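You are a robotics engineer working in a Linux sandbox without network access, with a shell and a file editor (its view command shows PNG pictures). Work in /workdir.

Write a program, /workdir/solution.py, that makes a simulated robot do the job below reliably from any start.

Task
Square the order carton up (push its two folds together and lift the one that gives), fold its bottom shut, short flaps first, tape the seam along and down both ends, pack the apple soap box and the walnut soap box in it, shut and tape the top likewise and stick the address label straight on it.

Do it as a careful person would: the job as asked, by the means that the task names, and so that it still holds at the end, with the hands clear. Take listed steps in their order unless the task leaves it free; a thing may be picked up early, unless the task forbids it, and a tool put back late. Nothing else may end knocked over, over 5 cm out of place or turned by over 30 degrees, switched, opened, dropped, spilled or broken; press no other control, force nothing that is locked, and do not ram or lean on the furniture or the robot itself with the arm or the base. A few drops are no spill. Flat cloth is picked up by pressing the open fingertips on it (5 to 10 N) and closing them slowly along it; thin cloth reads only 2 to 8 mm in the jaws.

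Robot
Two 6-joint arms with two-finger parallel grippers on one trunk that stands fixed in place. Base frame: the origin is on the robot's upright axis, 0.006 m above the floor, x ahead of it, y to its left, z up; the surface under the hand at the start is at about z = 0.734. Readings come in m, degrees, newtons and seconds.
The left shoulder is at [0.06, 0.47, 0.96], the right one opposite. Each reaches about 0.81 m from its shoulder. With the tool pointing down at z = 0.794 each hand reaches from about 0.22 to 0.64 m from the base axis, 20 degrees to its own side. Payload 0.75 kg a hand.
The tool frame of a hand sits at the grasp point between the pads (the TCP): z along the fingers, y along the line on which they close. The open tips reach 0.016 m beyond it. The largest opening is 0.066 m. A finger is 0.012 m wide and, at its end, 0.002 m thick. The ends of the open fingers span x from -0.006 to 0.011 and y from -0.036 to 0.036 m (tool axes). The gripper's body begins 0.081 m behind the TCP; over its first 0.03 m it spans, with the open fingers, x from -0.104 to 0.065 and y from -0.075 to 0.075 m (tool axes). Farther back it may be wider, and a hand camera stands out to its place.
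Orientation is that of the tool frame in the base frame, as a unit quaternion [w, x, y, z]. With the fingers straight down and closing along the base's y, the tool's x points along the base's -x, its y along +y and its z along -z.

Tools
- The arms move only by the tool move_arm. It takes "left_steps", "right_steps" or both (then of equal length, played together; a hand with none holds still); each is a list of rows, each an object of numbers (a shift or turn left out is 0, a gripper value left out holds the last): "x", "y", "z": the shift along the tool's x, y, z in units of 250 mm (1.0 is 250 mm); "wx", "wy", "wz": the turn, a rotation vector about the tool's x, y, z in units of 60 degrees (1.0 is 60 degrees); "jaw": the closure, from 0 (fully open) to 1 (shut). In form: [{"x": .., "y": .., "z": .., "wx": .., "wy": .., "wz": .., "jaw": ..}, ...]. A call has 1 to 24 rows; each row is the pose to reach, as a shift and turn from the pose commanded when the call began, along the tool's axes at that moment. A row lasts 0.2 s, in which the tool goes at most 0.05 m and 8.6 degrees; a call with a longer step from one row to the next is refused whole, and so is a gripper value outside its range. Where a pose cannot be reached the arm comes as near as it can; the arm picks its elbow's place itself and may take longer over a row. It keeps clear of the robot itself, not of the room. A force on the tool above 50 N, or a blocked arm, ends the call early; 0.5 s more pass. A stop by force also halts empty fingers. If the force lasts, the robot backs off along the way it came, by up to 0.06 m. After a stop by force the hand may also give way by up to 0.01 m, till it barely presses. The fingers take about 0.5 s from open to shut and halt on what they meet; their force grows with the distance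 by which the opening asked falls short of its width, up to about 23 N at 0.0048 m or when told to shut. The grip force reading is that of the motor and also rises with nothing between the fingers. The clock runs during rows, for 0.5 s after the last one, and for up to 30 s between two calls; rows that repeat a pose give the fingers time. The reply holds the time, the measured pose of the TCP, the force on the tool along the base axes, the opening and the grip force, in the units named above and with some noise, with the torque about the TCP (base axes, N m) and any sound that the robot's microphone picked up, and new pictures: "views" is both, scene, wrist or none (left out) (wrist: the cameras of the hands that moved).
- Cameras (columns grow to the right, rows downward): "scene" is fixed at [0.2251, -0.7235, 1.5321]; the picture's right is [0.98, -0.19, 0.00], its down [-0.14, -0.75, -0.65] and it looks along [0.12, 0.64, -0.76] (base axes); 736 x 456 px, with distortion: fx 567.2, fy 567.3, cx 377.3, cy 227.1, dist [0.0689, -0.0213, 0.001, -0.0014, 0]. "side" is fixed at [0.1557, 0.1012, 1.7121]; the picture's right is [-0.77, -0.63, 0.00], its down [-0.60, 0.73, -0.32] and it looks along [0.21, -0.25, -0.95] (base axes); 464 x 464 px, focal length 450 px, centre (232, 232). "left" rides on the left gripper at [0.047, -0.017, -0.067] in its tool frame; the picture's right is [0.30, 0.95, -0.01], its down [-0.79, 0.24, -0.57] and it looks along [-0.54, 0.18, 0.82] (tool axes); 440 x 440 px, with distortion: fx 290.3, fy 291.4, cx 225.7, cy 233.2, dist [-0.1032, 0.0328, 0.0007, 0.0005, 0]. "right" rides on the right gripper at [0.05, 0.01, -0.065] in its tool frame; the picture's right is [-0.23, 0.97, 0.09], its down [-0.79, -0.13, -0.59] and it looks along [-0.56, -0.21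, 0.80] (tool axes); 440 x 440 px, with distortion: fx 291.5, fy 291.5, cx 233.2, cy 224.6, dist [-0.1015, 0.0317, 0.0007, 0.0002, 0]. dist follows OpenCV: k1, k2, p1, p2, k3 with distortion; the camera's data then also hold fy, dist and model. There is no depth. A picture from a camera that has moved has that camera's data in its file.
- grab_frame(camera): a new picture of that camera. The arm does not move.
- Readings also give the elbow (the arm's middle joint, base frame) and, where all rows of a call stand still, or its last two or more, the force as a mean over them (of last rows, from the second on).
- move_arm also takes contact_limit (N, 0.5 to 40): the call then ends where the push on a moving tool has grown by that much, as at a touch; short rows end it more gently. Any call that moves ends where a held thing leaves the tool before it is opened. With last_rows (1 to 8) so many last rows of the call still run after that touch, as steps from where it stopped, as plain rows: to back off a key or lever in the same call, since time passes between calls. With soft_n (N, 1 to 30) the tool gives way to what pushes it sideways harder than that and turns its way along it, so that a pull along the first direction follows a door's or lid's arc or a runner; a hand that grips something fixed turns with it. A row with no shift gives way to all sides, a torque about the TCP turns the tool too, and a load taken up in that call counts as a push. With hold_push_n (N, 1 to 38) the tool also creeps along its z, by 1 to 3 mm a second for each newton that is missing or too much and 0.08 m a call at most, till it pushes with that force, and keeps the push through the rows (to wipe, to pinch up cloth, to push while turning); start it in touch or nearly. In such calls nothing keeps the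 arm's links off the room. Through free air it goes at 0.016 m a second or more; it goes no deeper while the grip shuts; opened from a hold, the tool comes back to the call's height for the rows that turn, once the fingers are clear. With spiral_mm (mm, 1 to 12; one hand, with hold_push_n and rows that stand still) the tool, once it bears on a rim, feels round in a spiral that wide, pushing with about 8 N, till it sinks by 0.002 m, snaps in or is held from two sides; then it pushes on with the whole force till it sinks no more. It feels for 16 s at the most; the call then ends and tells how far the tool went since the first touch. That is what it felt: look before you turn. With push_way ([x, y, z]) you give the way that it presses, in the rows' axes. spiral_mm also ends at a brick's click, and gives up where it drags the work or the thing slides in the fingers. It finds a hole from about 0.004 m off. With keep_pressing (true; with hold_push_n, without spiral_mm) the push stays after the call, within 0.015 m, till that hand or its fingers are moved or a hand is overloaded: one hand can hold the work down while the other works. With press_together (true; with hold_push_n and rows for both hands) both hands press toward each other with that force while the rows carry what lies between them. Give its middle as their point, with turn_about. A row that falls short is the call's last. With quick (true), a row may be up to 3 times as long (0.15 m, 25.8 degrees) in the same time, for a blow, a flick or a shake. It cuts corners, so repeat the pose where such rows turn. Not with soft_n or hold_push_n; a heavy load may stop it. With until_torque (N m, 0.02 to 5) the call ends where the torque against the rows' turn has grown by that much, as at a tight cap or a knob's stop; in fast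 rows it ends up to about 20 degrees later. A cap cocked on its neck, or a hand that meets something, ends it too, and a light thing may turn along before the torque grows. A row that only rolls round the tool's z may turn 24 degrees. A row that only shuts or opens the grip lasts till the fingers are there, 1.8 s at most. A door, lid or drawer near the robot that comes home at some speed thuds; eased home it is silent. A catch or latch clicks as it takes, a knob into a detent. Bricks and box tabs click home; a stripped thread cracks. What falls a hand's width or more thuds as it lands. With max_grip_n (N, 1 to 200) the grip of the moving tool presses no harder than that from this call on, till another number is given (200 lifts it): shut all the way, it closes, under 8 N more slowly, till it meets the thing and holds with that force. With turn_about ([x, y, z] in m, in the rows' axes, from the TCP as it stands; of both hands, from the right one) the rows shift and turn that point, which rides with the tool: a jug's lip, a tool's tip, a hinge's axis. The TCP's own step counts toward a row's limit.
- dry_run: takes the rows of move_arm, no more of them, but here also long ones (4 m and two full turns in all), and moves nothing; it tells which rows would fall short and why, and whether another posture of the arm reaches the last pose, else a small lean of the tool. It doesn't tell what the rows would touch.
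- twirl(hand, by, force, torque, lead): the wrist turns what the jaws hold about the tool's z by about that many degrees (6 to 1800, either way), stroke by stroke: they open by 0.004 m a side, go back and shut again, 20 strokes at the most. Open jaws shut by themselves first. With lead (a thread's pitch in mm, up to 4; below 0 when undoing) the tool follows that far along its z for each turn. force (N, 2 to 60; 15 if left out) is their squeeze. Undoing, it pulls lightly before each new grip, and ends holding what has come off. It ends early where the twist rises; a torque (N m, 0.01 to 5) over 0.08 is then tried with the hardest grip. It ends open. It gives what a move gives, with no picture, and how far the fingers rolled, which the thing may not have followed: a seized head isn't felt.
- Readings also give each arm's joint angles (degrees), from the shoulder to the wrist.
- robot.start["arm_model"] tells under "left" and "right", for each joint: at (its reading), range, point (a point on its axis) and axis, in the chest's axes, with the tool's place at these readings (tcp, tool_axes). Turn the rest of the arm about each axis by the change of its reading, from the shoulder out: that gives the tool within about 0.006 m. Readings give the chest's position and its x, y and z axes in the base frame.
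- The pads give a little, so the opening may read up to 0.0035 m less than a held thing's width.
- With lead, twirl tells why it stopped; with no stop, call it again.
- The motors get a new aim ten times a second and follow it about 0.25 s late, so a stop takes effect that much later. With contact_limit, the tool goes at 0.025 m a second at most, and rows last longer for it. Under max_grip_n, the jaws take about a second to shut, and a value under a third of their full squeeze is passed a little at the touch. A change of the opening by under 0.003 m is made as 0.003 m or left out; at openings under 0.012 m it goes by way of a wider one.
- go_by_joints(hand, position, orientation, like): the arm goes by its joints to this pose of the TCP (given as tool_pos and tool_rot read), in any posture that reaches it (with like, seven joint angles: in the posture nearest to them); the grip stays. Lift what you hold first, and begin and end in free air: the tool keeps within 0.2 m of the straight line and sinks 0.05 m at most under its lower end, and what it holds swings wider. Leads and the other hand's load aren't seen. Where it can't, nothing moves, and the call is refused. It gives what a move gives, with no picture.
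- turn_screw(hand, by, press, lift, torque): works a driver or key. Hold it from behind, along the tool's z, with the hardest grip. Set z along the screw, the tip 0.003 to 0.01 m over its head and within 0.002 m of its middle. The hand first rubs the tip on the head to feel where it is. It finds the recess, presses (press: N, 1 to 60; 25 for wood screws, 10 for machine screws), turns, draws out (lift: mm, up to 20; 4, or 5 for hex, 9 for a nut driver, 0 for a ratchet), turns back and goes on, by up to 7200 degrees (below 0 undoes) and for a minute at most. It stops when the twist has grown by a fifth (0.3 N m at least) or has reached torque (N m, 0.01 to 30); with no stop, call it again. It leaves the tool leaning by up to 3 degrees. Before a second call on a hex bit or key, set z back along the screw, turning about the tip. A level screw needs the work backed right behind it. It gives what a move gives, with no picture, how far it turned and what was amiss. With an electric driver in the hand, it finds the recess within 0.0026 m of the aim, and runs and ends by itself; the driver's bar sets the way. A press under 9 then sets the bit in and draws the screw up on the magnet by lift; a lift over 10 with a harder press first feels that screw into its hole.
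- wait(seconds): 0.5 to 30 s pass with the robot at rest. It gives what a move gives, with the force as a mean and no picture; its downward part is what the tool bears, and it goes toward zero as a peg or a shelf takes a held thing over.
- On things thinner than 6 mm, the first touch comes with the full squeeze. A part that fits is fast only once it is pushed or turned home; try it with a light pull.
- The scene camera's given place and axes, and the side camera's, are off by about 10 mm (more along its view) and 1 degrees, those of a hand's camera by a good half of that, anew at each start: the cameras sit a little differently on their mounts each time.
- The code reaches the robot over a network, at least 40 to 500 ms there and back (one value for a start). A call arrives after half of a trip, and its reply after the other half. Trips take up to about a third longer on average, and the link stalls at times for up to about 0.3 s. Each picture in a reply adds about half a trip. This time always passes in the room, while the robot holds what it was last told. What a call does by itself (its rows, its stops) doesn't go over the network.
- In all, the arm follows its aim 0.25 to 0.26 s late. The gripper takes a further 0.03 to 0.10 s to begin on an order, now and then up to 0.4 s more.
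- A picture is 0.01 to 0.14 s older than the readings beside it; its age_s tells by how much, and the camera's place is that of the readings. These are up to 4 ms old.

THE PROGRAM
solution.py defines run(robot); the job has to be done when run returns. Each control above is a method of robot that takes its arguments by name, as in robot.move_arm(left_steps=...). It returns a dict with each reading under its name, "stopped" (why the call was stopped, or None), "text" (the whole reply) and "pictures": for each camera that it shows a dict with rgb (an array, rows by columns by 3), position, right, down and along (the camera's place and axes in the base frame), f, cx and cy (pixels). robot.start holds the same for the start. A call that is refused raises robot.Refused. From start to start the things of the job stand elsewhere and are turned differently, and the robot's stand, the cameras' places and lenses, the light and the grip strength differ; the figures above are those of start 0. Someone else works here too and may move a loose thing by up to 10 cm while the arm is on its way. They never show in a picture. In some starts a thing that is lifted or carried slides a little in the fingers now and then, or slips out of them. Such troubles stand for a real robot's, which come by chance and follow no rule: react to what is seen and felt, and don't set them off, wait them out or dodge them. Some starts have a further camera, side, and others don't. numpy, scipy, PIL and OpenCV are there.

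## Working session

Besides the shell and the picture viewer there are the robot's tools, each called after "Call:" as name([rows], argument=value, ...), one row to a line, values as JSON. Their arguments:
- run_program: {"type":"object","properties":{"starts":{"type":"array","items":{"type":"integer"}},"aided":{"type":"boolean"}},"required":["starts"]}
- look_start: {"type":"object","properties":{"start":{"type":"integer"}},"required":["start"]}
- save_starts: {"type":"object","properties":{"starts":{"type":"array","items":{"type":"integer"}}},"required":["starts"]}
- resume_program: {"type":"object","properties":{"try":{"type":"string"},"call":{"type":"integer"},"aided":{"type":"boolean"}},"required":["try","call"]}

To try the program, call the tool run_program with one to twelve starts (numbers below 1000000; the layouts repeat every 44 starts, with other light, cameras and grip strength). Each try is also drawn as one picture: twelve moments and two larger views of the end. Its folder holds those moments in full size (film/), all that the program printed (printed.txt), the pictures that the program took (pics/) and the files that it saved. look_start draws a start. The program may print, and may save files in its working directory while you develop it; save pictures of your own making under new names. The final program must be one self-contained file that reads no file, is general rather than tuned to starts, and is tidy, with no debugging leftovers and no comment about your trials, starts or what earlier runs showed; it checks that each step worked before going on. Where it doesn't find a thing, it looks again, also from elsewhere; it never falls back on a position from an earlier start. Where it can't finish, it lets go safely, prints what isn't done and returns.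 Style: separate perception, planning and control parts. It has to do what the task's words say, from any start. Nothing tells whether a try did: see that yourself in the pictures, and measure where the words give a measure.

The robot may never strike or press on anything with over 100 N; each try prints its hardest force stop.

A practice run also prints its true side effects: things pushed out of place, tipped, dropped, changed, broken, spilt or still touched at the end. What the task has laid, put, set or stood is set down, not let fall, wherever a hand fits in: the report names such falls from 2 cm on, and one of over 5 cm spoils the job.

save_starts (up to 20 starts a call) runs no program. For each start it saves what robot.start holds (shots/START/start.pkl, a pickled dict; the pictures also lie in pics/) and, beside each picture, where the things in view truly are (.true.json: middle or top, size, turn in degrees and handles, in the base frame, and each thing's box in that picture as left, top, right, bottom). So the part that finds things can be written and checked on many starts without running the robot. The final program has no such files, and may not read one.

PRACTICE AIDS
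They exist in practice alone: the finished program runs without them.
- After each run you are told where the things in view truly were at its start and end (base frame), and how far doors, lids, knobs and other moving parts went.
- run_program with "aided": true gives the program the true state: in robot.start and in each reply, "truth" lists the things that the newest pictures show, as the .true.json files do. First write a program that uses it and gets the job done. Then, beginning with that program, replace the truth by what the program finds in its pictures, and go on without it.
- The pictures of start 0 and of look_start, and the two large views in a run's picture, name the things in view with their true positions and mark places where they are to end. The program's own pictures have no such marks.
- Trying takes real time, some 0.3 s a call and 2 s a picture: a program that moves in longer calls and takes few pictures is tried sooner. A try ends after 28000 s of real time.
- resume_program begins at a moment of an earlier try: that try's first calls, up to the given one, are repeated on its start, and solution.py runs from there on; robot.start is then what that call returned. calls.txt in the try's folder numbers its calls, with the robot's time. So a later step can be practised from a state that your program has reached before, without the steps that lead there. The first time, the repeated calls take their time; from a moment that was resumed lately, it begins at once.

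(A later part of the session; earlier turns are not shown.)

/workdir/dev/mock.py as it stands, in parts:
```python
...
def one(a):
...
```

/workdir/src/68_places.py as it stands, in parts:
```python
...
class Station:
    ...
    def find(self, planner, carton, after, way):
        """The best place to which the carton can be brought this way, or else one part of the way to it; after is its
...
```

```bash
cd /workdir && sed -n 1,125p src/40_things.py; grep -n "def refine" -A32 src/50_perception.py
```

```text
# ======================================================================================
# Perception: models of the things
# ======================================================================================

class Thing:
    """A thing on the table: x, y and yaw tell where, table how high the table is."""

    local_outline, local_solids, cost = None, None, 0.0
    tint, tinted = None, 0.3  # its colour, and how much of it shows that at the least

    def __init__(self, x, y, yaw, table):
        self.x, self.y, self.yaw, self.table = x, y, yaw, table

    def changed(self, **values):
        other = copy.copy(self)
        vars(other).update(values)
        return other

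    @property
    def place(self):
        return np.array([self.x, self.y, self.table])

    @property
    def T(self):
        return pose(self.place, spin(2, np.radians(self.yaw)))

    def moved(self, by, turn=0.0):
        return self.changed(x=self.x + by[0], y=self.y + by[1], yaw=self.yaw + turn)

    def outline(self):
        return self.local_outline.at(self.T)

    def solids(self):
        return self.local_solids.at(self.T)

    def patches(self):
        """Points at which the thing shows its tint."""
        solids = self.solids()
        return np.concatenate([Boxes(solids.T, solids.half * part).corners() for part in (0.85, 0.65)]).reshape(-1, 3)


LENGTH, WIDTH, HEIGHT, FLAP, CARD = 0.22, 0.15, 0.101, 0.075, 0.004
SHORT, LONG = (1, 3), (0, 2)
HINGES = np.array([HEIGHT / 2, HEIGHT / 2 - CARD] * 2)
WALLS = np.array([LENGTH, WIDTH] * 2)
PANELS = np.array([(w / 2, CARD / 2, h) for w, h in zip(WALLS, HINGES)] + [(w / 2 - 0.003, CARD / 2, FLAP / 2) for w in WALLS] * 2)


class Carton(Thing):
    """The carton, standing. Its own x runs along the seam and its z up.

    Walls 0 to 3 face -y, +x, +y and -x. corner is the angle between walls (90 when square), flap0 to flap3 tell how
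    far the upper flaps are folded in, and below how far the lower ones are (0, or 90 when shut).
    """

    tint = (-0.36, -0.08), (-0.62, -0.16), (3.9, 9)
    edges = [Outline.box(half, 0.0105) for half in PANELS]
    local_outline = Outline.joined(edges)
    panel_of = np.repeat(np.arange(12), [len(e.points) for e in edges])
    corner, below, flap0, flap1, flap2, flap3 = 90.0, 0.0, 0.0, 0.0, 0.0, 0.0
    strips = 0  # of tape, on the upper flaps

    def folded(self, flaps=SHORT + LONG, angle=90.0):
        return self.changed(**{f"flap{k}": angle for k in flaps})

    def erect(self):
        """The carton standing here, square and with all flaps open."""
        return Carton(self.x, self.y, self.yaw, self.table).changed(tint=self.tint)

    @property
    def flaps(self):
        return np.array([self.flap0, self.flap1, self.flap2, self.flap3])

    @property
    def middle(self):
        """The frame in the middle of the four walls."""
        return self.T @ pose((HEIGHT / 2 + (CARD / 2 if self.below else FLAP)) * UP)

    def walls(self):
        """Frames in the middle of the walls, with y inward."""
        side, turned = WIDTH / 2 * heading(self.corner), np.radians([0, self.corner, 180, 180 + self.corner])
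        return self.middle @ pose([-side, LENGTH / 2 * X, side, -LENGTH / 2 * X], spin(2, turned)) @ pose(-CARD / 2 * Y)

    def hinges(self):
        """Frames in the middle of the upper flaps' creases, with x along them and y inward."""
        return self.walls() @ pose(np.outer(HINGES, UP))

    def sides(self):
        """Where the left and the right pad take it to slide it."""
        return apply(self.middle, np.outer((1, -1), (LENGTH / 2 + CARD) * X) + 0.032 * UP)

    def solids(self):
        walls = self.walls()
        upper = walls @ pose(np.outer(HINGES, UP), spin(0, -np.radians(self.flaps))) @ pose(FLAP / 2 * UP)
        lower = walls @ pose(np.outer(-HINGES, UP), spin(0, np.radians(self.below))) @ pose(-FLAP / 2 * UP)
        return Boxes(np.concatenate([walls, upper, lower]), PANELS)

    def outline(self):
        """The panels' edges; where one panel runs on flat into the next, the edge faces nowhere."""
        T, local = self.solids().T[self.panel_of], self.local_outline
        R = np.swapaxes(T[:, :3, :3], 1, 2)
        rim, wall, level = local.faces.sum(1), self.panel_of % 4, self.panel_of // 4
        bend = np.where((level == 1) & (rim[:, 2] == 1) & (self.strips > 0), 0, 90.0)
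        bend = np.where(rim[:, 2] == np.choose(level, [1, -1, 9]), abs(self.flaps[wall]), bend)
        bend = np.where(rim[:, 2] == np.choose(level, [-1, 9, 1]), self.below, bend)
        bend = np.where((level == 0) & (rim[:, 0] == (-1) ** wall), self.corner, bend)
        return Outline((local.points[:, None] @ R)[:, 0] + T[:, :3, 3], (local.along[:, None] @ R)[:, 0],
                       local.faces @ R * (bend > 20)[:, None, None])


class LyingCarton(Carton):
    """The carton lying on wall 0, flat or opened up. x and y tell where that wall's middle is, and yaw points to the
    fold that lifts. Its "upper" flaps are the bottom's."""

    corner = 2.0

    @property
    def middle(self):
        return self.T @ pose(CARD * UP, spin(0, np.pi / 2)) @ pose(WIDTH / 2 * heading(self.corner))

    def sides(self):
        return apply(self.T, [(-LENGTH / 2, 0, 0.002), (LENGTH / 2 + WIDTH, 0, 0.006)])

75:def refine(thing, views, reaches=(5, 3, 2, 1.3, 1), **doubts):
76-    """Fit the thing's place, and further values that are named with their doubt, to the views."""
77-    doubts = {"x": 0.01, "y": 0.01, "yaw": 5, **doubts}
78-    cameras = [view.T for view in views]
79-
80-    def moved(x):
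81-        return thing.changed(**{name: getattr(thing, name) + doubt * step for (name, doubt), step in zip(doubts.items(), x)})
82-
83-    return moved(settle(lambda x: (moved(x).outline(), moved(x).solids(), cameras), np.zeros(len(doubts)), views, reaches))
84-
85-
86-def locate(variants, views, half, step, keep=4, **doubts):
87-    """The best fit, starting from what a scan finds and from the middle variant, which is preferred a little."""
88-    def merit(thing):
89-        return evidence(thing, views) * (0.2 + resemblance(thing, views)) * (1.1 if apart(thing, expected) < 0.005 else 1)
90-
91-    expected = variants[len(variants) // 2]
92-    return max((refine(thing, views, **doubts) for thing in [expected, *scan(variants, views, half, step, keep)]), key=merit)
93-
94-
95-def turned(thing, half, step):
96-    return [thing.changed(yaw=thing.yaw + by) for by in spread(half, step)]
97-
98-
99-def follow(thing, views, wide, flaps_known=False):
100-    """Find a thing again close to where it is expected (0), in a wide area round that (1), or lying any way in a wider one (2)."""
101-    half, step, turns = ((0.02, 0.005, (6, 3)), (0.14, 0.009, (42, 6)), (0.3, 0.009, (90 if isinstance(thing, Carton) else 176, 8)))[wide]
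102-    if isinstance(thing, Soap):  # one of its corners looks like the next
103-        turns = 84, 12
104-    if not isinstance(thing, Carton) or thing.corner < 5 and wide < 2:
105-        return locate(turned(thing, *turns), views, (half, half), step, 3)
106-    if thing.strips or thing.below:
107-        corners = [thing.corner]
```

```bash
cd /workdir/dev && N=3 python mock.py 5 6 9 10 | cut -c1-1800
```

```text
 9 307s cpu10 move the carton [{left: (22, np.int64(0), 1), right: (22, np.int64(0), -1)}, 0] 0.87 | move the carton [{left: (22, np.int64(0), 1), right: (22, np.int64(0), -1)}, 0] 0.61 | move the carton [{left: (22, np.int64(0), 1), right: (22, np.int64(0), -1)}, 0] 0.93 | slid [ 0.39 -0.1 ] 138.0 err [-4.48 -0.81] -0.08 | fold the flaps [{left: (-1, 15, 30), right: (-1, 40, 0)}] 1.55 | fold the flaps [{left: (-1, 15, 30), right: (-1, 40, 0)}] 1.15 |   spread 0.0 | flaps [53.16 91.99 -3.28 89.04] | fold the flaps [{left: (-1, 40, 30), right: (-1, 30, 0)}] 1.22 | fold the flaps [{left: (-1, 40, 30), right: (-1, 30, 0)}] 1.07 | fold the flaps [{left: (-1, 40, 30), right: (-1, 30, 0)}] 1.07 | fold the flaps [{left: (-1, 40, 30), right: (-1, 30, 0)}] 1.05 |   spread 0.0 | flaps [53.41 89.42 54.28 88.7 ] | take the gun [42, 0] 0.48 | hold the flaps down [0.065, 0, 37, 0, -1] 0.31 | hold the flaps down [0.065, 0, 37, 0, -1] 0.19 | hold the flaps down [0.065, 0, 37, 0, -1] 0.2 | hold the flaps down [0.065, 0, 37, 0, -1] 0.19 | TROUBLE 5 the carton doesnt stay where it is
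10 320s cpu10 move the carton [{left: (22, np.int64(0), 1), right: (22, np.int64(0), -1)}, 0] 0.87 | move the carton [{left: (22, np.int64(0), 1), right: (22, np.int64(0), -1)}, 0] 0.67 | move the carton [{left: (22, np.int64(0), 1), right: (22, np.int64(0), -1)}, 0] 0.99 | slid [ 0.39 -0.1 ] 138.0 err [-1.89  8.19] 1.15 | fold the flaps [{left: (-1, 15, 30), right: (-1, 40, 0)}] 1.55 | fold the flaps [{left: (-1, 15, 30), right: (-1, 40, 0)}] 1.15 |   spread 0.0 | flaps [53.16 91.99 -3.28 89.04] | fold the flaps [{left: (-1, 30, 15), right: (-1, 30, 0)}] 0.91 | fold the flaps [{left: (-1, 40, 30), right: (-1, 30, 0)}] 1.14 | fold the flaps [{left: (-1, 40, 30), right: (-1, 30, 0)}] 1.07 | fold the flaps [{left: (-1, 40, 30), right: (-1, 30, 0)}] 1.05 |   spread 0.0 | flaps [53.41 89.42 54.28 88.7 ] | take the gun [42, 0] 0.46 | hold the flaps down [0.065, 0, 37, 0, -1] 0.34 | hold the flaps down [0.065, 0, 37, 0, -1] 0.19 | hold the flaps down [0.065, 0, 37, 0, -1] 0.19 | hold the flaps down [0.065, 0, 37, 0, -1] 0.19 | TROUBLE 5 the carton doesnt stay where it is
```

```bash
cd /workdir && sed -n 99,135p src/50_perception.py; grep -n "def apart" -A5 src/*.py; grep -n "def effort" -A6 src/*.py; cd dev; cat > /tmp/t.py <<'EOF'
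import sys; sys.path.insert(0,'/workdir/dev')
import mock,lib,numpy as np
a0,e0=lib.apart,lib.effort
def apart(*a):
    r=a0(*a)
    if sys._getframe(1).f_code.co_name=='reach': print('ap %.3f'%r,end=' ')
    return r
def effort(*a):
    r=e0(*a)
    if sys._getframe(1).f_code.co_name=='reach': print('ef %.2f'%r.max())
    return r
lib.apart,lib.effort=apart,effort
print(mock.one((9,5,6))[-80:])
EOF
N=3 python /tmp/t.py
```

```text
def follow(thing, views, wide, flaps_known=False):
    """Find a thing again close to where it is expected (0), in a wide area round that (1), or lying any way in a wider one (2)."""
    half, step, turns = ((0.02, 0.005, (6, 3)), (0.14, 0.009, (42, 6)), (0.3, 0.009, (90 if isinstance(thing, Carton) else 176, 8)))[wide]
    if isinstance(thing, Soap):  # one of its corners looks like the next
        turns = 84, 12
    if not isinstance(thing, Carton) or thing.corner < 5 and wide < 2:
        return locate(turned(thing, *turns), views, (half, half), step, 3)
    if thing.strips or thing.below:
        corners = [thing.corner]
    else:
        corners = np.arange(2, 125, 11.0) if wide else np.maximum(thing.corner + spread(12, 6), 2)
    variants = [variant.changed(corner=corner) for variant in turned(thing, *turns) for corner in corners]
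    found = locate(variants, views, (half, half), step, 3, corner=5, **{f"flap{k}": 4 for k in range(4) if not thing.strips})
    if flaps_known or thing.strips or isinstance(thing, LyingCarton) or convincing(found, views) and not wide:
        return found
    return follow(with_flaps_found(found, LONG + SHORT, views), views, 0, True)


def with_flaps_found(carton, flaps, views):
    """The carton with these flaps at the angles that the views show, whatever was expected."""
    for k in flaps:
        carton = max((carton.folded([k], angle) for angle in np.arange(-10.0, 125, 2.5)),
                     key=lambda other: evidence(other, views) - 0.1 * abs(other.flaps - carton.flaps).sum())
    return carton


def convincing(thing, views):
    """Do the views together bear the thing out well enough, or does a hand's view do so beyond doubt?"""
    def shown(views, least):
        share, count = agreement(thing, views)
        return share > least and count > 35 and resemblance(thing, views) >= thing.tinted

    return shown(views, 0.47) or any(shown([view], 0.75) for view in views if view.name in HANDS)


def lies_in(carton, tint, view):
    """Does a view from above show this tint on the carton's floor, in places that differ in hue from the card?"""
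src/50_perception.py:70:def apart(thing, other):
src/50_perception.py-71-    """How far two states of a thing are from each other, at the most."""
src/50_perception.py-72-    return np.linalg.norm(thing.solids().corners() - other.solids().corners(), axis=-1).max()
src/50_perception.py-73-
src/50_perception.py-74-
src/50_perception.py-75-def refine(thing, views, reaches=(5, 3, 2, 1.3, 1), **doubts):
src/10_geometry.py:122:def effort(A, B, step, turn):
src/10_geometry.py-123-    """How many steps of this length (m) and turn (degrees) lead from poses A to poses B."""
src/10_geometry.py-124-    cosine = ((A[..., :3, :3] * B[..., :3, :3]).sum((-1, -2)) - 1) / 2
src/10_geometry.py-125-    return np.maximum(np.linalg.norm((B - A)[..., :3, 3], axis=-1) / step, np.degrees(np.arccos(np.clip(cosine, -1, 1))) / turn)
src/10_geometry.py-126-
src/10_geometry.py-127-
src/10_geometry.py-128-def steps(A, B, step, turn, least=1):Traceback (most recent call last):
  File "/tmp/t.py", line 13, in <module>
    print(mock.one((9,5,6))[-80:])
          ~~~~~~~~^^^^^^^^^
  File "/workdir/dev/mock.py", line 16, in one
    try: j=pickle.load(open(f'/tmp/mock_{s}_{first}.pkl','rb'))
           ~~~~~~~~~~~^^^^^^^^^^^^^^^^^^^^^^^^^^^^^^^^^^^^^^^^^
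AttributeError: Can't get attribute 'MJob' on <module '__main__' from '/tmp/t.py'>
```

```bash
cd /workdir/dev; sed -i 's/^import mock,lib,numpy as np/import mock,lib,numpy as np; MJob=mock.MJob/' /tmp/t.py; N=3 python /tmp/t.py; cd ..; grep -h "doesn't stay where" runs/1[0-3]*/dbg.txt runs/11[19]*/printed.txt | wc -l; python - <<'EOF'
import glob,re,numpy as np
# corner estimates once taped, against the truth
for f in sorted(glob.glob('/workdir/runs/12[789]_start*/dbg.txt')):
    t=open(f).read(); i=t.find('===== 6')
    if i<0: continue
    a=t[t.find('===== 5'):i]; t=t[i:]
    c0=[float(x) for x in re.findall(r"see carton.*'corner': ([\d.]+)",a)]
    c=[float(x) for x in re.findall(r"see carton.*'corner': ([\d.]+)",t)]; lw=set(re.findall(r"lw=(\d+)",t))
    print(f.split('/')[-2][9:], 'true',lw, 'before',c0[-2:], 'after flip %.0f..%.0f'%(min(c[2:]),max(c[2:])),end=' | ')
EOF
```

```text
ap 0.013 ap 0.015 ap 0.009 ef 0.10
ap 0.013 ap 0.007 ef 0.18
ap 0.011 ap 0.014 ap 0.013 ap 0.008 ef 0.19
ap 0.000 ef 0.00
ap 0.015 ap 0.011 ap 0.011 ap 0.011 s down [0.065, 0, 37, 0, -1] 0.19 | TROUBLE 5 the carton doesnt stay where it is
1
2217 true {'88', '87'} before [89.2, 89.1] after flip 88..94 | 2220 true {'88', '87'} before [88.1, 87.5] after flip 88..94 | 2226 true {'90'} before [91.0, 90.5] after flip 90..91 | 2227 true {'88'} before [88.0, 87.4] after flip 88..94 | 2228 true {'88', '87'} before [88.2, 87.3] after flip 88..94 | 2229 true {'88', '87'} before [86.9, 85.8] after flip 88..94 | 2230 true {'89'} before [90.5, 89.7] after flip 89..93 | 2231 true {'88', '87'} before [88.1, 87.7] after flip 88..93 | 2232 true {'88'} before [87.8, 87.8] after flip 88..94 | 2233 true {'89'} before [89.5, 89.4] after flip 89..92 | 2234 true {'90'} before [90.6, 88.1] after flip 90..91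 | 2235 true {'88'} before [88.4, 88.5] after flip 88..93 | 2236 true {'88'} before [88.0, 87.3] after flip 88..94 | 2237 true {'88', '87'} before [88.1, 87.8] after flip 88..94 | 2238 true {'90'} before [90.2, 89.5] after flip 89..90 | 2239 true {'88', '87'} before [87.6, 86.8] after flip 88..93 | 2240 true {'87'} before [88.4, 88.2] after flip 88..94 | 2241 true {'87'} before [88.3, 84.2] after flip 87..94 | 2201 true {'88', '87'} before [87.7, 87.6] after flip 88..93 | 2202 true {'88', '87'} before [89.0, 88.8] after flip 87..94 | 2203 true {'88'} before [86.9, 86.7] after flip 88..94 | 2204 true {'88'} before [85.1, 89.6] after flip 87..95 | 2205 true {'88', '87'} before [86.0, 86.1] after flip 88..99 | 2206 true {'88'} before [87.8, 87.1] after flip 88..93 | 2207 true {'88', '87'} before [87.6, 87.2] after flip 88..94 | 2208 true {'88', '87'} before [88.1, 88.0] after flip 88..94 | 
```

```bash
cd /workdir && cat src/10_geometry.py src/20_robot.py
```

```text
import copy
import re
from contextlib import suppress
from functools import lru_cache, partial
from itertools import islice, product
from types import SimpleNamespace

import cv2
import numpy as np
from scipy import ndimage
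from scipy.optimize import least_squares
from scipy.sparse.csgraph import shortest_path
from scipy.spatial.transform import Rotation

# ======================================================================================
# Geometry
# ======================================================================================

X, Y, UP = np.eye(3)


class Trouble(Exception):
    """A step did not come out as it should."""


class NoWay(Trouble):
    """None of the motions that would serve a purpose can be done."""


def unit(v):
    v = np.asarray(v, float)
    return v / np.linalg.norm(v, axis=-1, keepdims=True)


def level(v):
    return unit(np.asarray(v, float) * [1, 1, 0])


def sin(degrees):
    return np.sin(np.radians(degrees))


def cos(degrees):
    return np.cos(np.radians(degrees))


def heading(degrees):
    return np.array([cos(degrees), sin(degrees), 0.0])


def azimuth(v):
    return np.degrees(np.arctan2(v[1], v[0]))


def wrap(degrees, period=360):
    return (degrees + period / 2) % period - period / 2


def spin(axis, angle):
    """Rotation matrices about a coordinate axis (0, 1 or 2); angles in radians."""
    angle = np.asarray(angle, float)
    i, j = (axis + 1) % 3, (axis + 2) % 3
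    R = np.zeros(angle.shape + (3, 3))
    R[..., axis, axis] = 1
    R[..., i, i] = R[..., j, j] = np.cos(angle)
    R[..., j, i] = np.sin(angle)
    R[..., i, j] = -R[..., j, i]
    return R


def pose(p=(0, 0, 0), R=np.eye(3)):
    p, R = np.asarray(p, float), np.asarray(R, float)
    T = np.zeros(np.broadcast_shapes(p.shape[:-1], R.shape[:-2]) + (4, 4))
    T[..., :3, :3], T[..., :3, 3], T[..., 3, 3] = R, p, 1
    return T


def inverse(T):
    return np.linalg.inv(T)


def apply(T, points):
    return np.asarray(points, float) @ T[:3, :3].T + T[:3, 3]


def rotation(axis, degrees):
    return Rotation.from_rotvec(unit(axis) * np.radians(degrees)).as_matrix()


def about(point, axis, degrees):
    """The motion that turns about a line."""
    R = rotation(axis, degrees)
    return pose(point - R @ point, R)


def shifted(T, by):
    return pose(by) @ T


def axes(z, y):
    """The orientation with this z axis whose y axis is nearest to the given one."""
    z = unit(z)
    y = unit(y - z * np.dot(y, z))
    return np.column_stack([np.cross(y, z), y, z])


def twist(T):
    """A pose as shift and rotation vector."""
    turn = Rotation.from_matrix(T[..., :3, :3].reshape(-1, 3, 3)).as_rotvec()
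    return np.concatenate([T[..., :3, 3], turn.reshape(T.shape[:-2] + (3,))], -1)


def untwist(v):
    return pose(v[..., :3], Rotation.from_rotvec(v[..., 3:].reshape(-1, 3)).as_matrix().reshape(v.shape[:-1] + (3, 3)))


def between(A, B, parts):
    """Poses on the straight way from A to B."""
    return A @ untwist(np.multiply.outer(parts, twist(inverse(A) @ B)))


def effort(A, B, step, turn):
    """How many steps of this length (m) and turn (degrees) lead from poses A to poses B."""
    cosine = ((A[..., :3, :3] * B[..., :3, :3]).sum((-1, -2)) - 1) / 2
    return np.maximum(np.linalg.norm((B - A)[..., :3, 3], axis=-1) / step, np.degrees(np.arccos(np.clip(cosine, -1, 1))) / turn)


def steps(A, B, step, turn, least=1):
    """The poses after A, up to B, in even steps no larger than these."""
    count = max(least, int(np.ceil(effort(A, B, step, turn).max() - 1e-6)))
    return [B] if count == 1 else list(between(A, B, np.arange(1, count + 1) / count))


class Boxes:
    """A set of oriented boxes: poses T (..., n, 4, 4) and half sizes (n, 3)."""

    def __init__(self, T=np.zeros((0, 4, 4)), half=np.zeros((0, 3))):
        self.T, self.half = T, half

    @classmethod
    def spanning(cls, *spans):
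        """From rows (x0, x1, y0, y1, z0, z1)."""
        spans = np.array(spans, float).reshape(-1, 3, 2)
        return cls(pose(spans.mean(2)), abs(spans[..., 1] - spans[..., 0]) / 2)

    def at(self, T):
        return Boxes(T[..., None, :, :] @ self.T, self.half)

    def __getitem__(self, which):
        return Boxes(self.T[..., which, :, :], self.half[which])

    def grown(self, by):
        return Boxes(self.T, self.half + by)

    def __add__(self, other):
        lead = np.broadcast_shapes(self.T.shape[:-3], other.T.shape[:-3])
        both = [np.broadcast_to(b.T, lead + b.T.shape[-3:]) for b in (self, other)]
        return Boxes(np.concatenate(both, -3), np.concatenate([self.half, other.half]))

    def corners(self):
        signs = np.array([[x, y, z] for x in (-1, 1) for y in (-1, 1) for z in (-1, 1)])
        return (signs * self.half[:, None]) @ np.swapaxes(self.T[..., :3, :3], -1, -2) + self.T[..., None, :3, 3]

    def clearance(self, other, enough=0.06):
        """The least gap to the other boxes (separating axes; below 0 they overlap), for each leading index."""
        lead = np.broadcast_shapes(self.T.shape[:-3], other.T.shape[:-3])
        least = np.full(int(np.prod(lead)), enough)
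        if not len(self.half) or not len(other.half):
            return least.reshape(lead)
        A, B = (np.broadcast_to(b.T, lead + b.T.shape[-3:]).reshape((-1,) + b.T.shape[-3:]) for b in (self, other))
        offset = (A[:, None, :, :3, 3] - B[:, :, None, :3, 3]) @ B[:, :, :3, :3]
        rough = np.linalg.norm(np.maximum(abs(offset) - other.half[:, None], 0), axis=-1) - np.linalg.norm(self.half, axis=1)
        k, j, i = np.nonzero(rough < enough)
        t, a, b = offset[k, j, i], other.half[j], self.half[i]
        R = np.swapaxes(B[k, j, :3, :3], 1, 2) @ A[k, i, :3, :3]
        S, n1, n2 = abs(R), [1, 2, 0], [2, 0, 1]
        faces_a = abs(t) - a - (S * b[:, None]).sum(2)
        faces_b = abs((t[:, :, None] * R).sum(1)) - b - (S * a[:, :, None]).sum(1)
        edges = (abs(t[:, n2, None] * R[:, n1] - t[:, n1, None] * R[:, n2]) - a[:, n1, None] * S[:, n2] - a[:, n2, None] * S[:, n1]
                 - b[:, None, n1] * S[:, :, n2] - b[:, None, n2] * S[:, :, n1] - 1e-5) / np.sqrt(np.maximum(1 - R * R, 1e-10))
        np.minimum.at(least, k, np.hstack([faces_a, faces_b, edges.reshape(-1, 9)]).max(1))
        return least.reshape(lead)


# ======================================================================================
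# The robot's model
# ======================================================================================

HANDS = ("left", "right")
OTHER = {"left": "right", "right": "left"}
LIMITS = np.radians([[-175, 175], [-104, 70], [2, 178], [-175, 175], [-105, 126], [-175, 175]])
STIFFNESS = np.array([68.0, 220, 200, 30, 50, 6])  # N m / rad
FLEX = 0.15  # the joints give by so much more than their readings show
UPPER_ARM, FOREARM, HAND_LENGTH = np.array([0.06, 0, 0.3]), 0.3, 0.2
TIP = 0.0145  # how far the fingertips reach beyond the TCP
OPEN = 0.066

LINK_BOXES = (Boxes.spanning((-0.02, 0.02, -0.045, 0.045, 0.08, 0.31), (0, 0.085, -0.055, 0.055, 0.275, 0.325)),
              Boxes.spanning((-0.022, 0.022, -0.05, 0.05, -0.02, 0.07), (-0.022, 0.022, -0.022, 0.022, 0.07, 0.2)),
              Boxes.spanning((-0.038, 0.02, -0.032, 0.032, -0.1, 0.018)),
              Boxes.spanning((-0.038, 0.02, -0.026, 0.026, 0, 0.07)))
HAND_BOXES = Boxes.spanning((-0.037, 0.017, -0.018, 0.018, -0.145, -0.1),  # motor
                            (-0.017, 0.024, -0.075, 0.075, -0.107, -0.081),  # rail
                            (-0.114, -0.062, -0.022, 0.022, -0.145, -0.1),  # block on the back
                            (-0.07, -0.03, -0.015, 0.015, -0.143, -0.12),  # its bracket
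                            (0.024, 0.065, -0.028, 0.028, -0.09, -0.055))  # camera
FINGER_BOXES = Boxes.spanning((-0.03, 0.03, 0.01, 0.036, -0.081, -0.04), (-0.023, 0.023, 0.006, 0.025, -0.04, -0.022),
                              (-0.016, 0.016, 0.003, 0.016, -0.022, -0.004), (-0.009, 0.009, 0, 0.006, -0.004, TIP))
STAND = Boxes.spanning((-0.3, 0.195, -0.58, 0.58, 0.795, 0.835), (-0.3, -0.17, -0.05, 0.05, 0.83, 1.7),
                       (-0.05, 0.14, 0.405, 0.535, 0.83, 0.95), (-0.05, 0.14, -0.535, -0.405, 0.83, 0.95))


def finger_boxes(gap, tips=True):
    finger = FINGER_BOXES[:4 if tips else 2].at(pose(np.multiply.outer(gap, Y / 2)))
    return finger + finger.at(np.diag([-1.0, -1, 1, 1]))


def finger_wedges(gap):
    """The corners of a snug hull round each finger, in the tool's frame."""
    return np.array([[(x * wide + 0.0015, s * (gap / 2 + y), z) for wide, ys, z in
                      ((0.0055, (-0.002, 0.005), TIP + 0.003), (0.036, (0.005, 0.04), -0.055)) for x in (-1, 1) for y in ys]
                     for s in (-1, 1)])


class Arm:
    """Kinematics of one arm in terms of its joint readings, corrected by what calibration has found."""

    def __init__(self, hand):
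        self.hand, self.sign = hand, 1 if hand == "right" else -1
        self.shoulder = np.array([0.06, -0.47 * self.sign, 0.96])
        self.base, self.offsets = pose(self.shoulder), np.zeros(6)

    def links(self, q):
        """Frames of upper arm, forearm, rolled forearm, wrist and tool for joint readings q (..., 6)."""
        q = q + self.offsets
        waist = spin(2, self.sign * q[..., 0])
        upper, fore = waist @ spin(1, q[..., 1]), waist @ spin(1, q[..., 1] + q[..., 2])
        elbow = upper @ UPPER_ARM
        wrist = elbow + FOREARM * fore[..., 2]
        rolled = fore @ spin(2, self.sign * q[..., 3])
        bent = rolled @ spin(1, q[..., 4])
        tool = bent @ spin(2, self.sign * q[..., 5])
        places = np.stack([0 * elbow, elbow, wrist, wrist, wrist + HAND_LENGTH * tool[..., 2]], -2)
        return self.base @ pose(places, np.stack([upper, fore, rolled, bent, tool], -3))

    def forward(self, q):
        return self.links(q)[..., 4, :, :]

    def backward(self, T, flipped=False):
        """Joint readings for tool poses T (..., 4, 4), with the wrist bent one way or the other; NaN out of reach."""
        T = inverse(self.base) @ T
        s, g, R = self.sign, -1 if flipped else 1, T[..., :3, :3]
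        d = T[..., :3, 3] - HAND_LENGTH * R[..., 2]
        waist, out, upper = np.arctan2(d[..., 1], d[..., 0]), np.hypot(d[..., 0], d[..., 1]), np.linalg.norm(UPPER_ARM)
        c = (out ** 2 + d[..., 2] ** 2 - upper ** 2 - FOREARM ** 2) / (2 * upper * FOREARM)
        elbow = np.arccos(np.where(abs(c) <= 1, c, np.nan))
        slope = np.arctan2(out, d[..., 2]) - np.arctan2(FOREARM * np.sin(elbow), upper + FOREARM * c)
        shoulder = slope - np.arctan2(UPPER_ARM[0], UPPER_ARM[2])
        M = np.swapaxes(spin(2, waist) @ spin(1, slope + elbow), -1, -2) @ R
        wrist = (s * np.arctan2(g * M[..., 1, 2], g * M[..., 0, 2]), g * np.arccos(np.clip(M[..., 2, 2], -1, 1)),
                 s * np.arctan2(g * M[..., 2, 1], -g * M[..., 2, 0]))
        return np.stack([s * waist, shoulder, slope + elbow - shoulder, *wrist], -1) - self.offsets

    def give(self, q, force, at=(0, 0, TIP)):
        """How far the soft joints give under a force (base axes) on a point of the tool."""
        F = self.links(q)
        point = F[..., 4, :3, :] @ [*at, 1]
        directions = np.stack([np.broadcast_to(self.sign * UP, point.shape), F[..., 0, :3, 1], F[..., 0, :3, 1],
                               self.sign * F[..., 1, :3, 2], F[..., 2, :3, 1], self.sign * F[..., 4, :3, 2]], -2)
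        levers = point[..., None, :] - F[..., :3, 3][..., [0, 0, 1, 2, 2, 2], :]
        return (np.cross(levers, np.asarray(force, float)[..., None, :]) * directions).sum(-1) / STIFFNESS

    def lag(self, q, sense):
        """How far the joints come to rest from their command, when they last moved in this sense (-1 to 1)."""
        out = (self.links(q)[[1, 2, 4], :3, 3] - self.shoulder) @ heading(self.sign * np.degrees(q[0]))
        shoulder, elbow = out @ [8.4, 9.3, 3.5], out @ [-12.8, 9.3, 3.5]  # moments of the arm's weight
        friction = np.array([0.15, 0.25 + 0.07 * abs(shoulder), 0.2 + 0.08 * abs(elbow), 0.4, 0.3, 0.3])
        return np.radians([0, 0.16 * shoulder, 0.085 * elbow, 0, 0, 0] - sense * friction)

    def boxes(self, q, gap, tips=True, load=Boxes()):
        """The arm as boxes; load is what it carries, in the tool's frame."""
        F = self.links(q)
        boxes = (HAND_BOXES + finger_boxes(gap, tips) + load).at(F[..., 4, :, :])
        for i, link in enumerate(LINK_BOXES):
            boxes = boxes + link.at(F[..., i, :, :])
        return boxes
```

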